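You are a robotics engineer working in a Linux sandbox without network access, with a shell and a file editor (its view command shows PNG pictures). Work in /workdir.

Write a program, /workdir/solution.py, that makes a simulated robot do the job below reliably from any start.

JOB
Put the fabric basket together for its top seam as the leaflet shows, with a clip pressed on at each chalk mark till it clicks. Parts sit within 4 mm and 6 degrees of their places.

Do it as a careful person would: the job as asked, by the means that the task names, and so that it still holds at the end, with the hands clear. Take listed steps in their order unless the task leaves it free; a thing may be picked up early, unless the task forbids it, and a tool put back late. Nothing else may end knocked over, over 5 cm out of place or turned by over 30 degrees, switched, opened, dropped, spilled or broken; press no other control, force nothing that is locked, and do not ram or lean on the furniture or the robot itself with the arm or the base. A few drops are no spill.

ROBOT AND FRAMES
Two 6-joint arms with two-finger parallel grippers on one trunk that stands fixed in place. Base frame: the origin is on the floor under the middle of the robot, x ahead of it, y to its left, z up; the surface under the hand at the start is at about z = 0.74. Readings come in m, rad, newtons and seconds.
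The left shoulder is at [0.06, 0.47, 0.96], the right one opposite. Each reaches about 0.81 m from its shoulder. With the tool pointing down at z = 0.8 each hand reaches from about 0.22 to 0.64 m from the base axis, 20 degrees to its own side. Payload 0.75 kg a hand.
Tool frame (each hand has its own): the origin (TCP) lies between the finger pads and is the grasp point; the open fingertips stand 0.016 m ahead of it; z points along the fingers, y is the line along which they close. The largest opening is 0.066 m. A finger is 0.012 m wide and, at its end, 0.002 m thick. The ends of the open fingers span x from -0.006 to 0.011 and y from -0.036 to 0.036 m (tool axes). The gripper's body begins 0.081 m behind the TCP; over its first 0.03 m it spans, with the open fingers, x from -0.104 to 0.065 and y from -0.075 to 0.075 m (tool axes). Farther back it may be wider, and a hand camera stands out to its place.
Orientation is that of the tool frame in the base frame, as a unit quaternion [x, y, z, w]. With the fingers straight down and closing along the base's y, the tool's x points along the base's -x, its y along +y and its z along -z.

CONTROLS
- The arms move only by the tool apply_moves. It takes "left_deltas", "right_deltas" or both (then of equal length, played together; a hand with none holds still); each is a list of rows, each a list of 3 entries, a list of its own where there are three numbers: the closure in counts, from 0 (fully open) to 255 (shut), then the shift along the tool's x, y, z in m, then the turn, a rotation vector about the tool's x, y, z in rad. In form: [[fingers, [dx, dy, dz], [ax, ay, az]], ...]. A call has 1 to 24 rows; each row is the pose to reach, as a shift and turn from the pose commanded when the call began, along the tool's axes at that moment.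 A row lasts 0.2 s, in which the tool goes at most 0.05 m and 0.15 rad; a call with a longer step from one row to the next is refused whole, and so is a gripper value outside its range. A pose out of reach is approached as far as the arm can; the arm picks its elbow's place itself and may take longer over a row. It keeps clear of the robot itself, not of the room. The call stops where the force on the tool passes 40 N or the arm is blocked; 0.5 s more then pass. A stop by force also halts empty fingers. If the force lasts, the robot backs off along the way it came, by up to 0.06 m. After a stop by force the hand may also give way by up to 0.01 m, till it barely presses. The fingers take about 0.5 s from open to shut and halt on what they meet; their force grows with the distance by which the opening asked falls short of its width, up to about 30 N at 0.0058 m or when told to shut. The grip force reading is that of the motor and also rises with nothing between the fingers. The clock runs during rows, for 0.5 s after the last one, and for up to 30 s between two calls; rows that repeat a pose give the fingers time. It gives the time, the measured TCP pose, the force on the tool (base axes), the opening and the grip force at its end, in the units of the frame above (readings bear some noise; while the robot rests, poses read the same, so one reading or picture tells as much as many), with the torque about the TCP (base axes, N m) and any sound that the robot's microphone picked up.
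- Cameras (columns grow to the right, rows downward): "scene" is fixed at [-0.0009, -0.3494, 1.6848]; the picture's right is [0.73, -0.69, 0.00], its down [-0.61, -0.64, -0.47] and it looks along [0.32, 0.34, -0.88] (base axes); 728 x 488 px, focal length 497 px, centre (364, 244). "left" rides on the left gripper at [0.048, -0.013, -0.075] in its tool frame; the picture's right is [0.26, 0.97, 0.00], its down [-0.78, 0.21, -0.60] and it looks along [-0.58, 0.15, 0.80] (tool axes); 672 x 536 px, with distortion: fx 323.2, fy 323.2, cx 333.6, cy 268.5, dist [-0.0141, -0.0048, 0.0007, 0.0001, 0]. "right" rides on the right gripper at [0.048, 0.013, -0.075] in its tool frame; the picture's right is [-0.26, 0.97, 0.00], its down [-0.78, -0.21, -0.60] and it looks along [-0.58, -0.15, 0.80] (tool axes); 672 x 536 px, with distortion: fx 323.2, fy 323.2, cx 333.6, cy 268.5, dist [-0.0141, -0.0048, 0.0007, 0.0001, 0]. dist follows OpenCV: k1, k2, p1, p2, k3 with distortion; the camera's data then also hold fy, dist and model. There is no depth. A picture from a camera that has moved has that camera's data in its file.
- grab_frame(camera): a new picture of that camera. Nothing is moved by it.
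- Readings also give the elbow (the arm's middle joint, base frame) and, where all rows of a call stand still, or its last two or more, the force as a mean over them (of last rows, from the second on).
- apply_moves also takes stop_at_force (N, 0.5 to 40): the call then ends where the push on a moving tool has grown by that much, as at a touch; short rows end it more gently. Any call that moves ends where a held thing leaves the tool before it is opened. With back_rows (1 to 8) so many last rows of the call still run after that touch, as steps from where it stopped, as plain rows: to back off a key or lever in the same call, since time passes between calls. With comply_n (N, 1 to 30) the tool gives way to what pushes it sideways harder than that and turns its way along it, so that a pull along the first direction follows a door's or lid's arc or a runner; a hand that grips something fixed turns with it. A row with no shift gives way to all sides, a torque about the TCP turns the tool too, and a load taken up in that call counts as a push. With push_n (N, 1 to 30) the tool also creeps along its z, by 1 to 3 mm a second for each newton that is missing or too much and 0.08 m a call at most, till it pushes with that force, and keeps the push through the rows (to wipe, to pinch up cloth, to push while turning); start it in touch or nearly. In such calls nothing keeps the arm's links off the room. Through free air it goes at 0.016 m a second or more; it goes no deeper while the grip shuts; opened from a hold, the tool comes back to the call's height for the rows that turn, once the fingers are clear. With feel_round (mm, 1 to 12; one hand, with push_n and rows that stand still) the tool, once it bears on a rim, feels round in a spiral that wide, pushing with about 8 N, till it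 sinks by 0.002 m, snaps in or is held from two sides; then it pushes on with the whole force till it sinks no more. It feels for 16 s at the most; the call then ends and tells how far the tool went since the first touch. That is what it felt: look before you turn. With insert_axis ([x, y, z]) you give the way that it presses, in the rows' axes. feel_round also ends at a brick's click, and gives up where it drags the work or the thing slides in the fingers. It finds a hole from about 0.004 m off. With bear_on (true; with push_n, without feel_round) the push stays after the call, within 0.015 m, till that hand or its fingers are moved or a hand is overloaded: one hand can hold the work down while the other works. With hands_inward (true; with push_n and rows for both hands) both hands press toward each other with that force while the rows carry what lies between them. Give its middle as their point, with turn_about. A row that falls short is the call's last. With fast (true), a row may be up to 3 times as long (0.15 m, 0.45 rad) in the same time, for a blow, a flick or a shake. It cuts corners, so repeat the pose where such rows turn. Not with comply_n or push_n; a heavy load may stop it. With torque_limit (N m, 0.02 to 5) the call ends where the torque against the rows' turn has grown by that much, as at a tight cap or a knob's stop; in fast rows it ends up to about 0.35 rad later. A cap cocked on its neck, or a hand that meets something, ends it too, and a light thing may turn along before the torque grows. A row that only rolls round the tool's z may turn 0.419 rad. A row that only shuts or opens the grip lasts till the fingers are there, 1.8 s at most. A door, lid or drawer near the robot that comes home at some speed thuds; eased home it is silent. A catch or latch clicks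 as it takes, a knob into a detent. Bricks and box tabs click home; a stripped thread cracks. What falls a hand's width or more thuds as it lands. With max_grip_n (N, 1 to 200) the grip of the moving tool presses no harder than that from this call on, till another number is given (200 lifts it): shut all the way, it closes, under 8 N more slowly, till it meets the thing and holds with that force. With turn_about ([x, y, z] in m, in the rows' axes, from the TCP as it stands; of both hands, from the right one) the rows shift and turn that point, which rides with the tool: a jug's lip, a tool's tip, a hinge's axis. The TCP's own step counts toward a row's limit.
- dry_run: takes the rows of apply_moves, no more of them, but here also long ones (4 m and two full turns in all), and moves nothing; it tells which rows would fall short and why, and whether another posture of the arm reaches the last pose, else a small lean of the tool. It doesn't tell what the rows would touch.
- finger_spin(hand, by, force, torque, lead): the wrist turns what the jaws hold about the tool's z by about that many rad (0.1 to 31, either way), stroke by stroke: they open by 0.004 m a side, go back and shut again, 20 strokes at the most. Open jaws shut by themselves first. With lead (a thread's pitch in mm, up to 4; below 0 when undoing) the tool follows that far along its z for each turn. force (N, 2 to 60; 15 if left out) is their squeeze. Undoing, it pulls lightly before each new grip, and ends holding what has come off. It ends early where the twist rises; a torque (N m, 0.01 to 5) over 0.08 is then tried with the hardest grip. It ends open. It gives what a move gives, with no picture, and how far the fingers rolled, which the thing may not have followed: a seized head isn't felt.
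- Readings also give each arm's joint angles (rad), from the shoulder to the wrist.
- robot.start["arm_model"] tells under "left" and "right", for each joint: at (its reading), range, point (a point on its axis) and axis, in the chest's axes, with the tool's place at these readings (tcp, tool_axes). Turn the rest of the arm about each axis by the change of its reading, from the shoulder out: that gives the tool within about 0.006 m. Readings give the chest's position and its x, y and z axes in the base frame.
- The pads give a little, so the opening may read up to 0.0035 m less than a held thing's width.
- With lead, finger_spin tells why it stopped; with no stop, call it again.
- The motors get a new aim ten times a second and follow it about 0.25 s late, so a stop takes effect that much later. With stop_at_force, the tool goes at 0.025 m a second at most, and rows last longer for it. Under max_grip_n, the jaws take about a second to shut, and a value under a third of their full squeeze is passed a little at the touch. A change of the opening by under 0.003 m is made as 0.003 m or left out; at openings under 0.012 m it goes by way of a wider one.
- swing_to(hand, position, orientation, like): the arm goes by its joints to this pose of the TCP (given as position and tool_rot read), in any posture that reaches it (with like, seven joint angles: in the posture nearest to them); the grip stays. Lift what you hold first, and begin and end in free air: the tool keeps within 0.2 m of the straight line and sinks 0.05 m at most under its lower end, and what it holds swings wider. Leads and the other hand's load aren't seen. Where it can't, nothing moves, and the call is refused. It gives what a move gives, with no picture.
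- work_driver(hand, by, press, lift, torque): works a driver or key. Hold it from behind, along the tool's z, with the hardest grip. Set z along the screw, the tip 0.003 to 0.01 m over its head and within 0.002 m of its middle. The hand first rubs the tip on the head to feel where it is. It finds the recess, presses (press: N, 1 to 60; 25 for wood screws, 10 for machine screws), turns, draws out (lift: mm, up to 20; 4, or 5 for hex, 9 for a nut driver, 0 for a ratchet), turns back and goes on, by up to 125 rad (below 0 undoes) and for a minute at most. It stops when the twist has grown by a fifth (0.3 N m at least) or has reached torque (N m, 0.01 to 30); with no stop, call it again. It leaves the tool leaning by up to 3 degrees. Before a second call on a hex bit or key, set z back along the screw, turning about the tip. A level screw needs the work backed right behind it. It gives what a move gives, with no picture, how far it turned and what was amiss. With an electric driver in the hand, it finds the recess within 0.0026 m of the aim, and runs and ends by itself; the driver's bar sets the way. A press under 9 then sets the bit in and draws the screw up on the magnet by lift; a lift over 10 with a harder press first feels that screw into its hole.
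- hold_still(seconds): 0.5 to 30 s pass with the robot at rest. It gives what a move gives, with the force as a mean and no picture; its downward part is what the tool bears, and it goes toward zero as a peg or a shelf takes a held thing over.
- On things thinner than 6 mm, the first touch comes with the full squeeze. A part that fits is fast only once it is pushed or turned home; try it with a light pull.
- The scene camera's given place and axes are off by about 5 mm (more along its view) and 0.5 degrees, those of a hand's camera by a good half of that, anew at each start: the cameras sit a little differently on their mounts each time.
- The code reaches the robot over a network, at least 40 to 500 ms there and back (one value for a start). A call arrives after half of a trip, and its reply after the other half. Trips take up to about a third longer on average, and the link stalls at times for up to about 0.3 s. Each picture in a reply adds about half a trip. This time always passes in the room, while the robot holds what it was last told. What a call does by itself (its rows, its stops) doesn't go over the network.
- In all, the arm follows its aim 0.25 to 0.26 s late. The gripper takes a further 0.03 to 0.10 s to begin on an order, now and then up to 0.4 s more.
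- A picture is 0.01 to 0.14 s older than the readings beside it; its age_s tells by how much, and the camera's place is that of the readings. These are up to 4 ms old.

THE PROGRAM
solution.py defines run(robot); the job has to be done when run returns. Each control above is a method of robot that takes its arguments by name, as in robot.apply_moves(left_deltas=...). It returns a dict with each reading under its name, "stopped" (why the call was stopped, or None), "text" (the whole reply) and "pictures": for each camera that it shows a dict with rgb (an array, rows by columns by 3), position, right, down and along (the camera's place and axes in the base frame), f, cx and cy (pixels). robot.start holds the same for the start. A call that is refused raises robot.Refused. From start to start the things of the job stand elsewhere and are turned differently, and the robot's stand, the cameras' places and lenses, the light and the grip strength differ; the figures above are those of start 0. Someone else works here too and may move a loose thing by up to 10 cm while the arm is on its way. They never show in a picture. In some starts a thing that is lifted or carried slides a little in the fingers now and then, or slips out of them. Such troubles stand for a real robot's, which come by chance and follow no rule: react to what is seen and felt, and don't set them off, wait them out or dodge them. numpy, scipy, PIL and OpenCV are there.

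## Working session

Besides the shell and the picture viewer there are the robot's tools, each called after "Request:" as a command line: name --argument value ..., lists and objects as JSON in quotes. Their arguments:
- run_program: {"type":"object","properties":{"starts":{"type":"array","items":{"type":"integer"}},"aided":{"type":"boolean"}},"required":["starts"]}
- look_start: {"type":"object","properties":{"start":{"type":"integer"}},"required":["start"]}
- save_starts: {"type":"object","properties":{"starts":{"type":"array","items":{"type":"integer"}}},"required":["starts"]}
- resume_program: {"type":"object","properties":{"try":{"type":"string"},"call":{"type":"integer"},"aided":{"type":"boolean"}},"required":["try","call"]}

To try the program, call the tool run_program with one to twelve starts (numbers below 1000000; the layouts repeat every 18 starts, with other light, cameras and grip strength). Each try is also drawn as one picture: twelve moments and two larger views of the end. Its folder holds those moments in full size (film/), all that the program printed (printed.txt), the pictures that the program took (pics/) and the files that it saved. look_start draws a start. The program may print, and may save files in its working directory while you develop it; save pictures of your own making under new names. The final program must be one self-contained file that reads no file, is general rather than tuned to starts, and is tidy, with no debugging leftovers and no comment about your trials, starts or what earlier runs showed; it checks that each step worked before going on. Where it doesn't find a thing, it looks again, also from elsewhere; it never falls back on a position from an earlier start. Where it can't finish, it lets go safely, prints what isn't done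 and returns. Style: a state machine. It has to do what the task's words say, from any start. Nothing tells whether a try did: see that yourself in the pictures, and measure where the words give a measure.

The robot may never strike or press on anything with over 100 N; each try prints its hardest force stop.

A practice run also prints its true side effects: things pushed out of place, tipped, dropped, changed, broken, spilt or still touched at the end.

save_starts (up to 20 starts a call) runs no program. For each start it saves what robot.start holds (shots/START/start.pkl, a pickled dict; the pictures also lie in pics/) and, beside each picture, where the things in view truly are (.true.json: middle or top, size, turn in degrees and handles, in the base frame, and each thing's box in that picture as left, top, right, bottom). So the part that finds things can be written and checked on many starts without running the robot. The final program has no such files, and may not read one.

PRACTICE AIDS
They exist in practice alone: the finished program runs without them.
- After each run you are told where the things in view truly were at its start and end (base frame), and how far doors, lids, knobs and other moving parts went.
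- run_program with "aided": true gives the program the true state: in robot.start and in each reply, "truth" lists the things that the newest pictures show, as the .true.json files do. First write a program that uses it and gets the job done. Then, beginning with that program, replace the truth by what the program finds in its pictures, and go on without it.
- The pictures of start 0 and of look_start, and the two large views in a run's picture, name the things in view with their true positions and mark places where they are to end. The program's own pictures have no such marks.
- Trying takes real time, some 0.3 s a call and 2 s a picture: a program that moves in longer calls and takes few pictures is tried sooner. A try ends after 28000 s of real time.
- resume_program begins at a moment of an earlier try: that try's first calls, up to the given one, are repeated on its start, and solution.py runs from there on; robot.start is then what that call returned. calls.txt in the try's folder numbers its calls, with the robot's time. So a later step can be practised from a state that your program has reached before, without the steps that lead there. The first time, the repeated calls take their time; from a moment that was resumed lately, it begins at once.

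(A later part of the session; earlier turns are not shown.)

Request:
run_program --starts '[7192,7211,7230,7249,7268,7287,7306,7325,7330,7349,7368,7387]'

```text
start 7192: the program ran to its end; ended at 1028 s after 514 calls; force stops 0; side effects: none; picture: runs/065_start7192/film.png
truly, at the start (base frame, m): basket shell middle [0.45, 0.069, 0.79], turned -91.0 degrees; striped lining middle [0.532, 0.357, 0.796], turned -90.0 degrees; base pad middle [0.382, 0.356, 0.765], turned -90.0 degrees; long stiffener middle [0.573, -0.148, 0.794], turned -90.0 degrees; short stiffener middle [0.572, -0.3, 0.777], turned -90.0 degrees; basket handle middle [0.469, -0.138, 0.8], turned -90.0 degrees; long stiffener middle [0.523, -0.148, 0.794], turned -90.0 degrees; short stiffener middle [0.522, -0.3, 0.777], turned -90.0 degrees; basket handle middle [0.469, -0.282, 0.8], turned -90.0 degrees; binding clip middle [0.443, -0.105, 0.764], turned -166.0 degrees; binding clip middle [0.433, -0.154, 0.764], turned 112.0 degrees; binding clip middle [0.409, -0.24, 0.769], turned -90.0 degrees; binding clip middle [0.395, -0.345, 0.764], turned 13.0 degrees; binding clip middle [0.344, -0.072, 0.764], turned 3.0 degrees; binding clip middle [0.285, -0.149, 0.756], turned 101.0 degrees; binding clip middle [0.291, -0.276, 0.756], turned -72.0 degrees
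truly, at the end (base frame, m): basket shell middle [0.448, -0.47, 0.79], turned -179.0 degrees; striped lining middle [0.448, -0.47, 0.792], turned 1.0 degrees; base pad middle [0.449, -0.47, 0.765], turned -179.0 degrees; long stiffener middle [0.447, -0.535, 0.79], turned 0.0 degrees; short stiffener middle [0.358, -0.471, 0.773], turned -90.0 degrees; basket handle middle [0.357, -0.471, 0.854], turned -90.0 degrees; long stiffener middle [0.448, -0.405, 0.79], turned -180.0 degrees; basket handle middle [0.537, -0.469, 0.854], turned -89.0 degrees; binding clip middle [0.468, -0.405, 0.838], turned -179.0 degrees; binding clip middle [0.384, -0.406, 0.838], turned -179.0 degrees; binding clip middle [0.47, -0.535, 0.838], turned 0.0 degrees; binding clip middle [0.386, -0.536, 0.838], turned 0.0 degrees; binding clip middle [0.51, -0.405, 0.838], turned 0.0 degrees; binding clip middle [0.426, -0.405, 0.838], turned -179.0 degrees; binding clip middle [0.512, -0.535, 0.838], turned -180.0 degrees; binding clip middle [0.428, -0.536, 0.838], turned 0.0 degrees

start 7211: the program ran to its end; ended at 1296 s after 550 calls; force stops 0; side effects: none; picture: runs/065_start7211/film.png
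truly, at the start (base frame, m): basket shell middle [0.435, 0.081, 0.79], turned -88.0 degrees; striped lining middle [0.47, 0.411, 0.796], turned -95.0 degrees; base pad middle [0.319, 0.368, 0.765], turned -90.0 degrees; long stiffener middle [0.523, -0.148, 0.794], turned -90.0 degrees; short stiffener middle [0.522, -0.3, 0.777], turned -90.0 degrees; basket handle middle [0.419, -0.138, 0.8], turned -90.0 degrees; long stiffener middle [0.473, -0.148, 0.794], turned -90.0 degrees; short stiffener middle [0.472, -0.3, 0.777], turned -90.0 degrees; basket handle middle [0.419, -0.282, 0.8], turned -90.0 degrees; binding clip middle [0.393, -0.052, 0.756], turned -82.0 degrees; binding clip middle [0.334, -0.207, 0.764], turned 110.0 degrees; binding clip middle [0.359, -0.24, 0.769], turned -90.0 degrees; binding clip middle [0.315, -0.275, 0.764], turned -136.0 degrees; binding clip middle [0.268, -0.043, 0.756], turned 0.0 degrees; binding clip middle [0.283, -0.175, 0.764], turned 117.0 degrees; binding clip middle [0.278, -0.237, 0.764], turned 10.0 degrees
truly, at the end (base frame, m): basket shell middle [0.454, -0.467, 0.79], turned 1.0 degrees; striped lining middle [0.453, -0.466, 0.792], turned -180.0 degrees; base pad middle [0.453, -0.466, 0.765], turned -180.0 degrees; long stiffener middle [0.454, -0.531, 0.79], turned -180.0 degrees; basket handle middle [0.364, -0.467, 0.854], turned -90.0 degrees; long stiffener middle [0.454, -0.401, 0.79], turned 0.0 degrees; basket handle middle [0.544, -0.465, 0.854], turned -90.0 degrees; binding clip middle [0.474, -0.401, 0.838], turned 0.0 degrees; binding clip middle [0.39, -0.402, 0.838], turned -179.0 degrees; binding clip middle [0.391, -0.532, 0.838], turned -180.0 degrees; binding clip middle [0.433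, -0.532, 0.838], turned 180.0 degrees; binding clip middle [0.516, -0.401, 0.838], turned 0.0 degrees; binding clip middle [0.432, -0.402, 0.838], turned 0.0 degrees; binding clip middle [0.517, -0.531, 0.838], turned 179.0 degrees; binding clip middle [0.475, -0.531, 0.838], turned -180.0 degrees; basket parts board middle [0.395, 0.368, 0.744], turned -90.0 degrees
Setback in check_insert: the pad sat too high

start 7230: the program ran to its end; ended at 1079 s after 580 calls; force stops 0; side effects: none; picture: runs/065_start7230/film.png
truly, at the start (base frame, m): basket shell middle [0.411, 0.062, 0.79], turned -94.0 degrees; striped lining middle [0.495, 0.444, 0.796], turned 87.0 degrees; base pad middle [0.325, 0.384, 0.765], turned -100.0 degrees; long stiffener middle [0.523, -0.148, 0.794], turned -90.0 degrees; short stiffener middle [0.522, -0.3, 0.777], turned -90.0 degrees; basket handle middle [0.419, -0.138, 0.8], turned -90.0 degrees; long stiffener middle [0.473, -0.148, 0.794], turned -90.0 degrees; short stiffener middle [0.472, -0.3, 0.777], turned -90.0 degrees; basket handle middle [0.419, -0.282, 0.8], turned -90.0 degrees; binding clip middle [0.443, -0.075, 0.764], turned -93.0 degrees; binding clip middle [0.359, -0.18, 0.769], turned -90.0 degrees; binding clip middle [0.359, -0.24, 0.769], turned -90.0 degrees; binding clip middle [0.386, -0.335, 0.764], turned -76.0 degrees; binding clip middle [0.222, -0.019, 0.749], turned -137.0 degrees; binding clip middle [0.283, -0.154, 0.764], turned -50.0 degrees; binding clip middle [0.325, -0.216, 0.764], turned 61.0 degrees
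truly, at the end (base frame, m): basket shell middle [0.457, -0.475, 0.79], turned 0.0 degrees; striped lining middle [0.457, -0.474, 0.792], turned -180.0 degrees; base pad middle [0.457, -0.474, 0.765], turned -180.0 degrees; long stiffener middle [0.458, -0.539, 0.79], turned -180.0 degrees; short stiffener middle [0.367, -0.475, 0.773], turned -90.0 degrees; basket handle middle [0.367, -0.475, 0.854], turned -90.0 degrees; long stiffener middle [0.457, -0.409, 0.79], turned 0.0 degrees; basket handle middle [0.546, -0.474, 0.854], turned -90.0 degrees; binding clip middle [0.478, -0.409, 0.838], turned 179.0 degrees; binding clip middle [0.394, -0.41, 0.838], turned 180.0 degrees; binding clip middle [0.479, -0.54, 0.838], turned 180.0 degrees; binding clip middle [0.395, -0.54, 0.838], turned -1.0 degrees; binding clip middle [0.52, -0.409, 0.838], turned 180.0 degrees; binding clip middle [0.436, -0.41, 0.838], turned 180.0 degrees; binding clip middle [0.521, -0.539, 0.838], turned 0.0 degrees; binding clip middle [0.437, -0.54, 0.838], turned 0.0 degrees

start 7249: the program ran to its end; ended at 1423 s after 662 calls; force stops 0; side effects: none; picture: runs/065_start7249/film.png
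truly, at the start (base frame, m): basket shell middle [0.445, 0.053, 0.79], turned -98.0 degrees; striped lining middle [0.557, 0.411, 0.796], turned 9.0 degrees; base pad middle [0.373, 0.385, 0.765], turned -96.0 degrees; long stiffener middle [0.573, -0.198, 0.794], turned -90.0 degrees; short stiffener middle [0.572, -0.35, 0.777], turned -90.0 degrees; basket handle middle [0.469, -0.188, 0.8], turned -90.0 degrees; long stiffener middle [0.523, -0.198, 0.794], turned -90.0 degrees; short stiffener middle [0.522, -0.35, 0.777], turned -90.0 degrees; basket handle middle [0.469, -0.332, 0.8], turned -90.0 degrees; binding clip middle [0.372, -0.136, 0.764], turned 142.0 degrees; binding clip middle [0.436, -0.202, 0.764], turned -77.0 degrees; binding clip middle [0.409, -0.29, 0.769], turned -90.0 degrees; binding clip middle [0.349, -0.443, 0.747], turned -76.0 degrees; binding clip middle [0.328, -0.127, 0.764], turned -141.0 degrees; binding clip middle [0.325, -0.242, 0.764], turned 32.0 degrees; binding clip middle [0.288, -0.312, 0.749], turned -86.0 degrees
truly, at the end (base frame, m): basket shell middle [0.454, -0.525, 0.79], turned 179.0 degrees; striped lining middle [0.454, -0.525, 0.792], turned 179.0 degrees; base pad middle [0.452, -0.524, 0.765], turned -1.0 degrees; long stiffener middle [0.452, -0.59, 0.79], turned 179.0 degrees; short stiffener middle [0.364, -0.524, 0.773], turned -91.0 degrees; basket handle middle [0.363, -0.524, 0.854], turned -91.0 degrees; long stiffener middle [0.455, -0.46, 0.79], turned -1.0 degrees; basket handle middle [0.543, -0.526, 0.854], turned -91.0 degrees; binding clip middle [0.476, -0.461, 0.838], turned 178.0 degrees; binding clip middle [0.434, -0.46, 0.838], turned 179.0 degrees; binding clip middle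 [0.474, -0.591, 0.838], turned 178.0 degrees; binding clip middle [0.518, -0.461, 0.838], turned 179.0 degrees; binding clip middle [0.392, -0.459, 0.838], turned -1.0 degrees; binding clip middle [0.516, -0.591, 0.838], turned -2.0 degrees; binding clip middle [0.432, -0.59, 0.838], turned 179.0 degrees; basket parts board middle [0.457, 0.32, 0.744], turned -90.0 degrees

start 7268: the program ran to its end; ended at 1138 s after 601 calls; force stops 0; side effects: none; picture: runs/065_start7268/film.png
truly, at the start (base frame, m): basket shell middle [0.482, 0.047, 0.79], turned -90.0 degrees; striped lining middle [0.521, 0.313, 0.796], turned -92.0 degrees; base pad middle [0.371, 0.319, 0.765], turned -92.0 degrees; long stiffener middle [0.573, -0.198, 0.794], turned -90.0 degrees; short stiffener middle [0.572, -0.35, 0.777], turned -90.0 degrees; basket handle middle [0.469, -0.188, 0.8], turned -90.0 degrees; long stiffener middle [0.523, -0.198, 0.794], turned -90.0 degrees; short stiffener middle [0.522, -0.35, 0.777], turned -90.0 degrees; basket handle middle [0.469, -0.332, 0.8], turned -90.0 degrees; binding clip middle [0.392, -0.165, 0.764], turned 85.0 degrees; binding clip middle [0.409, -0.23, 0.769], turned -90.0 degrees; binding clip middle [0.409, -0.29, 0.769], turned -90.0 degrees; binding clip middle [0.492, -0.349, 0.764], turned 76.0 degrees; binding clip middle [0.349, -0.17, 0.769], turned -90.0 degrees; binding clip middle [0.325, -0.227, 0.764], turned 145.0 degrees; binding clip middle [0.292, -0.304, 0.749], turned 81.0 degrees
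truly, at the end (base frame, m): basket shell middle [0.454, -0.524, 0.79], turned -179.0 degrees; striped lining middle [0.454, -0.524, 0.792], turned -179.0 degrees; base pad middle [0.452, -0.525, 0.765], turned -179.0 degrees; long stiffener middle [0.456, -0.59, 0.79], turned -179.0 degrees; basket handle middle [0.364, -0.527, 0.854], turned -89.0 degrees; long stiffener middle [0.452, -0.459, 0.79], turned 1.0 degrees; basket handle middle [0.545, -0.523, 0.854], turned -89.0 degrees; binding clip middle [0.474, -0.459, 0.838], turned 1.0 degrees; binding clip middle [0.39, -0.461, 0.838], turned -179.0 degrees; binding clip middle [0.477, -0.589, 0.838], turned 1.0 degrees; binding clip middle [0.435, -0.59, 0.838], turned 1.0 degrees; binding clip middle [0.516, -0.458, 0.838], turned -179.0 degrees; binding clip middle [0.432, -0.46, 0.838], turned 1.0 degrees; binding clip middle [0.519, -0.588, 0.838], turned 2.0 degrees; binding clip middle [0.393, -0.591, 0.838], turned -179.0 degrees; basket parts board middle [0.447, 0.316, 0.744], turned -92.0 degrees
Setback in press_clip: the basket is not where it was

start 7287: the program ran to its end; ended at 1436 s after 657 calls; force stops 0; side effects: none; picture: runs/065_start7287/film.png
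truly, at the start (base frame, m): basket shell middle [0.437, 0.062, 0.79], turned -99.0 degrees; striped lining middle [0.485, 0.391, 0.796], turned -91.0 degrees; base pad middle [0.317, 0.342, 0.765], turned 108.0 degrees; long stiffener middle [0.523, -0.148, 0.794], turned -90.0 degrees; short stiffener middle [0.522, -0.3, 0.777], turned -90.0 degrees; basket handle middle [0.419, -0.138, 0.8], turned -90.0 degrees; long stiffener middle [0.473, -0.148, 0.794], turned -90.0 degrees; short stiffener middle [0.472, -0.3, 0.777], turned -90.0 degrees; basket handle middle [0.419, -0.282, 0.8], turned -90.0 degrees; binding clip middle [0.347, -0.031, 0.756], turned 130.0 degrees; binding clip middle [0.342, -0.139, 0.764], turned 77.0 degrees; binding clip middle [0.359, -0.24, 0.769], turned -90.0 degrees; binding clip middle [0.392, -0.294, 0.764], turned -153.0 degrees; binding clip middle [0.238, -0.062, 0.756], turned 3.0 degrees; binding clip middle [0.236, -0.134, 0.756], turned 114.0 degrees; binding clip middle [0.283, -0.183, 0.764], turned -125.0 degrees
truly, at the end (base frame, m): basket shell middle [0.453, -0.468, 0.79], turned 178.0 degrees; striped lining middle [0.452, -0.468, 0.792], turned -3.0 degrees; base pad middle [0.454, -0.467, 0.765], turned 178.0 degrees; long stiffener middle [0.45, -0.534, 0.79], turned 177.0 degrees; short stiffener middle [0.363, -0.464, 0.773], turned -92.0 degrees; basket handle middle [0.362, -0.464, 0.854], turned -92.0 degrees; long stiffener middle [0.456, -0.403, 0.79], turned -2.0 degrees; basket handle middle [0.541, -0.473, 0.854], turned -93.0 degrees; binding clip middle [0.477, -0.404, 0.838], turned -3.0 degrees; binding clip middle [0.393, -0.4, 0.838], turned 178.0 degrees; binding clip middle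 [0.471, -0.534, 0.838], turned 178.0 degrees; binding clip middle [0.387, -0.531, 0.838], turned 177.0 degrees; binding clip middle [0.519, -0.406, 0.838], turned -3.0 degrees; binding clip middle [0.435, -0.402, 0.838], turned -3.0 degrees; binding clip middle [0.513, -0.536, 0.838], turned 178.0 degrees; binding clip middle [0.429, -0.532, 0.838], turned 178.0 degrees
Setback in lower_lining: it does not go in
Setback in lower_sheet: the short stiffener has missed its gap

start 7306: the program ran to its end; ended at 1220 s after 626 calls; force stops 0; side effects: none; picture: runs/065_start7306/film.png
truly, at the start (base frame, m): basket shell middle [0.485, 0.013, 0.79], turned -77.0 degrees; striped lining middle [0.531, 0.32, 0.796], turned -90.0 degrees; base pad middle [0.366, 0.41, 0.765], turned -67.0 degrees; long stiffener middle [0.573, -0.198, 0.794], turned -90.0 degrees; short stiffener middle [0.572, -0.35, 0.777], turned -90.0 degrees; basket handle middle [0.469, -0.188, 0.8], turned -90.0 degrees; long stiffener middle [0.523, -0.198, 0.794], turned -90.0 degrees; short stiffener middle [0.522, -0.35, 0.777], turned -90.0 degrees; basket handle middle [0.469, -0.332, 0.8], turned -90.0 degrees; binding clip middle [0.431, -0.179, 0.764], turned 59.0 degrees; binding clip middle [0.379, -0.242, 0.764], turned 93.0 degrees; binding clip middle [0.409, -0.29, 0.769], turned -90.0 degrees; binding clip middle [0.409, -0.35, 0.769], turned -90.0 degrees; binding clip middle [0.304, -0.037, 0.749], turned -170.0 degrees; binding clip middle [0.324, -0.259, 0.764], turned 151.0 degrees; binding clip middle [0.316, -0.326, 0.764], turned 172.0 degrees
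truly, at the end (base frame, m): basket shell middle [0.45, -0.519, 0.79], turned -2.0 degrees; striped lining middle [0.449, -0.519, 0.792], turned -2.0 degrees; base pad middle [0.45, -0.518, 0.765], turned 178.0 degrees; long stiffener middle [0.448, -0.584, 0.79], turned 178.0 degrees; short stiffener middle [0.359, -0.516, 0.773], turned -92.0 degrees; basket handle middle [0.359, -0.515, 0.854], turned -92.0 degrees; long stiffener middle [0.452, -0.454, 0.79], turned -2.0 degrees; basket handle middle [0.541, -0.521, 0.854], turned -92.0 degrees; binding clip middle [0.473, -0.454, 0.838], turned -2.0 degrees; binding clip middle [0.389, -0.452, 0.838], turned -2.0 degrees; binding clip middle [0.468, -0.585, 0.838], turned 178.0 degrees; binding clip middle [0.385, -0.582, 0.838], turned -2.0 degrees; binding clip middle [0.515, -0.456, 0.838], turned 178.0 degrees; binding clip middle [0.431, -0.453, 0.838], turned -2.0 degrees; binding clip middle [0.51, -0.586, 0.838], turned -2.0 degrees; binding clip middle [0.426, -0.583, 0.838], turned -2.0 degrees

start 7325: the program ran to its end; ended at 1248 s after 614 calls; force stops 0; side effects: none; picture: runs/065_start7325/film.png
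truly, at the start (base frame, m): basket shell middle [0.485, 0.048, 0.79], turned -86.0 degrees; striped lining middle [0.562, 0.321, 0.796], turned -86.0 degrees; base pad middle [0.381, 0.315, 0.765], turned -88.0 degrees; long stiffener middle [0.573, -0.198, 0.794], turned -90.0 degrees; short stiffener middle [0.572, -0.35, 0.777], turned -90.0 degrees; basket handle middle [0.469, -0.188, 0.8], turned -90.0 degrees; long stiffener middle [0.523, -0.198, 0.794], turned -90.0 degrees; short stiffener middle [0.522, -0.35, 0.777], turned -90.0 degrees; basket handle middle [0.469, -0.332, 0.8], turned -90.0 degrees; binding clip middle [0.423, -0.09, 0.756], turned -5.0 degrees; binding clip middle [0.409, -0.23, 0.769], turned -90.0 degrees; binding clip middle [0.409, -0.29, 0.769], turned -90.0 degrees; binding clip middle [0.409, -0.35, 0.769], turned -90.0 degrees; binding clip middle [0.332, -0.121, 0.764], turned -142.0 degrees; binding clip middle [0.39, -0.161, 0.764], turned 41.0 degrees; binding clip middle [0.286, -0.263, 0.747], turned 120.0 degrees
truly, at the end (base frame, m): basket shell middle [0.449, -0.524, 0.79], turned 0.0 degrees; striped lining middle [0.448, -0.524, 0.792], turned 0.0 degrees; base pad middle [0.448, -0.525, 0.765], turned 0.0 degrees; long stiffener middle [0.448, -0.589, 0.79], turned 179.0 degrees; basket handle middle [0.359, -0.523, 0.854], turned -90.0 degrees; long stiffener middle [0.448, -0.459, 0.79], turned 0.0 degrees; basket handle middle [0.54, -0.524, 0.854], turned -90.0 degrees; binding clip middle [0.512, -0.46, 0.838], turned 180.0 degrees; binding clip middle [0.511, -0.59, 0.838], turned 179.0 degrees; binding clip middle [0.469, -0.589, 0.838], turned -1.0 degrees; binding clip middle [0.385, -0.589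, 0.838], turned -1.0 degrees; binding clip middle [0.47, -0.459, 0.838], turned 180.0 degrees; binding clip middle [0.428, -0.459, 0.838], turned -1.0 degrees; binding clip middle [0.386, -0.459, 0.838], turned -1.0 degrees; binding clip middle [0.427, -0.589, 0.838], turned -1.0 degrees; basket parts board middle [0.457, 0.318, 0.744], turned -88.0 degrees
Setback in take_clip: there is no room to take this clip

start 7330: the program ran to its end; ended at 1012 s after 530 calls; force stops 0; side effects: none; picture: runs/065_start7330/film.png
truly, at the start (base frame, m): basket shell middle [0.496, 0.076, 0.79], turned -76.0 degrees; striped lining middle [0.571, 0.364, 0.796], turned -93.0 degrees; base pad middle [0.421, 0.373, 0.765], turned -93.0 degrees; long stiffener middle [0.623, -0.148, 0.794], turned -90.0 degrees; short stiffener middle [0.622, -0.3, 0.777], turned -90.0 degrees; basket handle middle [0.519, -0.138, 0.8], turned -90.0 degrees; long stiffener middle [0.573, -0.148, 0.794], turned -90.0 degrees; short stiffener middle [0.572, -0.3, 0.777], turned -90.0 degrees; basket handle middle [0.519, -0.282, 0.8], turned -90.0 degrees; binding clip middle [0.46, -0.078, 0.764], turned -126.0 degrees; binding clip middle [0.459, -0.18, 0.769], turned -90.0 degrees; binding clip middle [0.459, -0.24, 0.769], turned -90.0 degrees; binding clip middle [0.439, -0.27, 0.764], turned -6.0 degrees; binding clip middle [0.333, -0.074, 0.756], turned -166.0 degrees; binding clip middle [0.419, -0.15, 0.764], turned 92.0 degrees; binding clip middle [0.376, -0.198, 0.764], turned -93.0 degrees
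truly, at the end (base frame, m): basket shell middle [0.454, -0.472, 0.79], turned -180.0 degrees; striped lining middle [0.455, -0.472, 0.792], turned -180.0 degrees; base pad middle [0.456, -0.471, 0.765], turned -180.0 degrees; long stiffener middle [0.455, -0.537, 0.79], turned 0.0 degrees; short stiffener middle [0.364, -0.472, 0.773], turned 90.0 degrees; basket handle middle [0.366, -0.472, 0.854], turned 90.0 degrees; long stiffener middle [0.455, -0.407, 0.79], turned 0.0 degrees; basket handle middle [0.544, -0.471, 0.854], turned -90.0 degrees; binding clip middle [0.475, -0.407, 0.838], turned 180.0 degrees; binding clip middle [0.518, -0.537, 0.838], turned -180.0 degrees; binding clip middle [0.476, -0.537, 0.838], turned 180.0 degrees; binding clip middle [0.517, -0.406, 0.838], turned 0.0 degrees; binding clip middle [0.433, -0.407, 0.838], turned -180.0 degrees; binding clip middle [0.391, -0.407, 0.838], turned -179.0 degrees; binding clip middle [0.434, -0.537, 0.838], turned 0.0 degrees; basket parts board middle [0.497, 0.368, 0.744], turned -93.0 degrees

start 7349: the program ran to its end; ended at 1191 s after 594 calls; force stops 0; side effects: none; picture: runs/065_start7349/film.png
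truly, at the start (base frame, m): basket shell middle [0.488, 0.072, 0.79], turned -96.0 degrees; striped lining middle [0.579, 0.353, 0.796], turned -70.0 degrees; base pad middle [0.415, 0.352, 0.765], turned -89.0 degrees; long stiffener middle [0.623, -0.148, 0.794], turned -90.0 degrees; short stiffener middle [0.622, -0.3, 0.777], turned -90.0 degrees; basket handle middle [0.519, -0.138, 0.8], turned -90.0 degrees; long stiffener middle [0.573, -0.148, 0.794], turned -90.0 degrees; short stiffener middle [0.572, -0.3, 0.777], turned -90.0 degrees; basket handle middle [0.519, -0.282, 0.8], turned -90.0 degrees; binding clip middle [0.42, -0.041, 0.749], turned -8.0 degrees; binding clip middle [0.415, -0.158, 0.764], turned 161.0 degrees; binding clip middle [0.459, -0.24, 0.769], turned -90.0 degrees; binding clip middle [0.4, -0.346, 0.764], turned 162.0 degrees; binding clip middle [0.344, -0.044, 0.756], turned -108.0 degrees; binding clip middle [0.339, -0.182, 0.756], turned 92.0 degrees; binding clip middle [0.38, -0.206, 0.764], turned -1.0 degrees
truly, at the end (base frame, m): basket shell middle [0.432, -0.469, 0.79], turned 178.0 degrees; striped lining middle [0.432, -0.469, 0.792], turned 178.0 degrees; base pad middle [0.431, -0.469, 0.765], turned 178.0 degrees; long stiffener middle [0.43, -0.534, 0.79], turned -2.0 degrees; short stiffener middle [0.342, -0.467, 0.773], turned 88.0 degrees; basket handle middle [0.342, -0.467, 0.854], turned 88.0 degrees; long stiffener middle [0.435, -0.404, 0.79], turned -2.0 degrees; basket handle middle [0.521, -0.472, 0.854], turned -92.0 degrees; binding clip middle [0.455, -0.405, 0.838], turned -2.0 degrees; binding clip middle [0.413, -0.404, 0.838], turned 179.0 degrees; binding clip middle [0.451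, -0.535, 0.838], turned 178.0 degrees; binding clip middle [0.367, -0.533, 0.838], turned 178.0 degrees; binding clip middle [0.497, -0.406, 0.838], turned -2.0 degrees; binding clip middle [0.371, -0.402, 0.838], turned -2.0 degrees; binding clip middle [0.493, -0.536, 0.838], turned 178.0 degrees; binding clip middle [0.409, -0.534, 0.838], turned 178.0 degrees

start 7368: the program ran to its end; ended at 483 s after 236 calls; force stops 0; side effects: none; picture: runs/065_start7368/film.png
truly, at the start (base frame, m): basket shell middle [0.507, 0.08, 0.79], turned -90.0 degrees; striped lining middle [0.583, 0.353, 0.796], turned -88.0 degrees; base pad middle [0.415, 0.32, 0.765], turned -88.0 degrees; long stiffener middle [0.623, -0.148, 0.794], turned -90.0 degrees; short stiffener middle [0.622, -0.3, 0.777], turned -90.0 degrees; basket handle middle [0.519, -0.138, 0.8], turned -90.0 degrees; long stiffener middle [0.573, -0.148, 0.794], turned -90.0 degrees; short stiffener middle [0.572, -0.3, 0.777], turned -90.0 degrees; basket handle middle [0.519, -0.282, 0.8], turned -90.0 degrees; binding clip middle [0.48, -0.132, 0.764], turned -98.0 degrees; binding clip middle [0.459, -0.24, 0.769], turned -90.0 degrees; binding clip middle [0.436, -0.31, 0.764], turned 20.0 degrees; binding clip middle [0.43, -0.019, 0.748], turned 3.0 degrees; binding clip middle [0.343, -0.172, 0.749], turned -60.0 degrees; binding clip middle [0.366, -0.219, 0.764], turned 135.0 degrees; binding clip middle [0.34, -0.281, 0.756], turned 41.0 degrees
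truly, at the end (base frame, m): basket shell middle [0.434, -0.466, 0.79], turned 179.0 degrees; striped lining middle [0.434, -0.466, 0.792], turned 178.0 degrees; base pad middle [0.433, -0.466, 0.765], turned 179.0 degrees; long stiffener middle [0.622, -0.159, 0.794], turned -90.0 degrees; short stiffener middle [0.623, -0.298, 0.777], turned -90.0 degrees; long stiffener middle [0.437, -0.402, 0.79], turned -1.0 degrees; short stiffener middle [0.573, -0.299, 0.777], turned -90.0 degrees; basket handle middle [0.52, -0.281, 0.8], turned -90.0 degrees; binding clip middle [0.436, -0.31, 0.764], turned 20.0 degrees; binding clip middle [0.427, -0.019, 0.749], turned 4.0 degrees; binding clip middle [0.342, -0.172, 0.749], turned -60.0 degrees; binding clip middle [0.34, -0.281, 0.756], turned 41.0 degrees; basket parts board middle [0.509, 0.351, 0.744], turned -88.0 degrees; basket parts board middle [0.507, -0.209, 0.756], turned -90.0 degrees
Setback in regrip_sheet: out of reach
Setback in regrip_sheet: out of reach
Setback in regrip_sheet: out of reach
Setback in regrip_sheet: out of reach
Setback in regrip_sheet: out of reach
Setback in regrip_sheet: out of reach
Setback in regrip_sheet: out of reach
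Setback in regrip_sheet: out of reach
Setback in regrip_sheet: out of reach
Not done: long stiffener, short stiffener, short stiffener, handle, handle, clip, clip, clip, clip, clip, clip, clip, clip

start 7387: the program ran to its end; ended at 1248 s after 656 calls; force stops 0; side effects: none; picture: runs/065_start7387/film.png
truly, at the start (base frame, m): basket shell middle [0.428, 0.07, 0.79], turned -85.0 degrees; striped lining middle [0.475, 0.358, 0.796], turned -97.0 degrees; base pad middle [0.326, 0.375, 0.765], turned -97.0 degrees; long stiffener middle [0.523, -0.148, 0.794], turned -90.0 degrees; short stiffener middle [0.522, -0.3, 0.777], turned -90.0 degrees; basket handle middle [0.419, -0.138, 0.8], turned -90.0 degrees; long stiffener middle [0.473, -0.148, 0.794], turned -90.0 degrees; short stiffener middle [0.472, -0.3, 0.777], turned -90.0 degrees; basket handle middle [0.419, -0.282, 0.8], turned -90.0 degrees; binding clip middle [0.359, -0.12, 0.769], turned -90.0 degrees; binding clip middle [0.338, -0.159, 0.764], turned -159.0 degrees; binding clip middle [0.359, -0.24, 0.769], turned -90.0 degrees; binding clip middle [0.327, -0.346, 0.764], turned -47.0 degrees; binding clip middle [0.299, -0.12, 0.769], turned -90.0 degrees; binding clip middle [0.277, -0.205, 0.764], turned 118.0 degrees; binding clip middle [0.299, -0.24, 0.769], turned -90.0 degrees
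truly, at the end (base frame, m): basket shell middle [0.507, -0.469, 0.79], turned -6.0 degrees; striped lining middle [0.507, -0.469, 0.792], turned -6.0 degrees; base pad middle [0.507, -0.469, 0.765], turned 174.0 degrees; long stiffener middle [0.501, -0.534, 0.79], turned 174.0 degrees; short stiffener middle [0.418, -0.46, 0.773], turned -96.0 degrees; basket handle middle [0.416, -0.461, 0.854], turned -96.0 degrees; long stiffener middle [0.513, -0.404, 0.79], turned -6.0 degrees; basket handle middle [0.598, -0.478, 0.854], turned -96.0 degrees; binding clip middle [0.534, -0.407, 0.838], turned 174.0 degrees; binding clip middle [0.451, -0.398, 0.838], turned 175.0 degrees; binding clip middle [0.522, -0.536, 0.838], turned -6.0 degrees; binding clip middle [0.48, -0.532, 0.838], turned 174.0 degrees; binding clip middle [0.576, -0.411, 0.838], turned 174.0 degrees; binding clip middle [0.493, -0.402, 0.838], turned 174.0 degrees; binding clip middle [0.563, -0.54, 0.838], turned -6.0 degrees; binding clip middle [0.438, -0.528, 0.838], turned 174.0 degrees
Setback in lower_sheet: the handle has missed its gap
Setback in lower_sheet: the handle has missed its gap
Setback in put_sheet: the basket is not where it was
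Setback in lower_sheet: it does not go in
```

```bash
cd /workdir && wc -l src/*.py && grep -n "regrip" -n src/*.py && grep -n "Setback\|state" runs/065_start7368/log.txt | head -60
```

```text
    98 src/a_geom.py
   413 src/b_vision.py
   169 src/c_models.py
   106 src/d_hand.py
   313 src/e_arm.py
   140 src/f_clips.py
  1009 src/g_job.py
  2248 total
src/g_job.py:552:    def regrip_sheet(self):
src/g_job.py:610:            return 'regrip_sheet'
src/g_job.py:997:         'regrip_sheet': 'put_sheet', 'lower_sheet': 'put_sheet'}
src/g_job.py:999:        'put_basket': 'take_basket', 'put_sheet': 'take_sheet', 'regrip_sheet': 'take_sheet',
```

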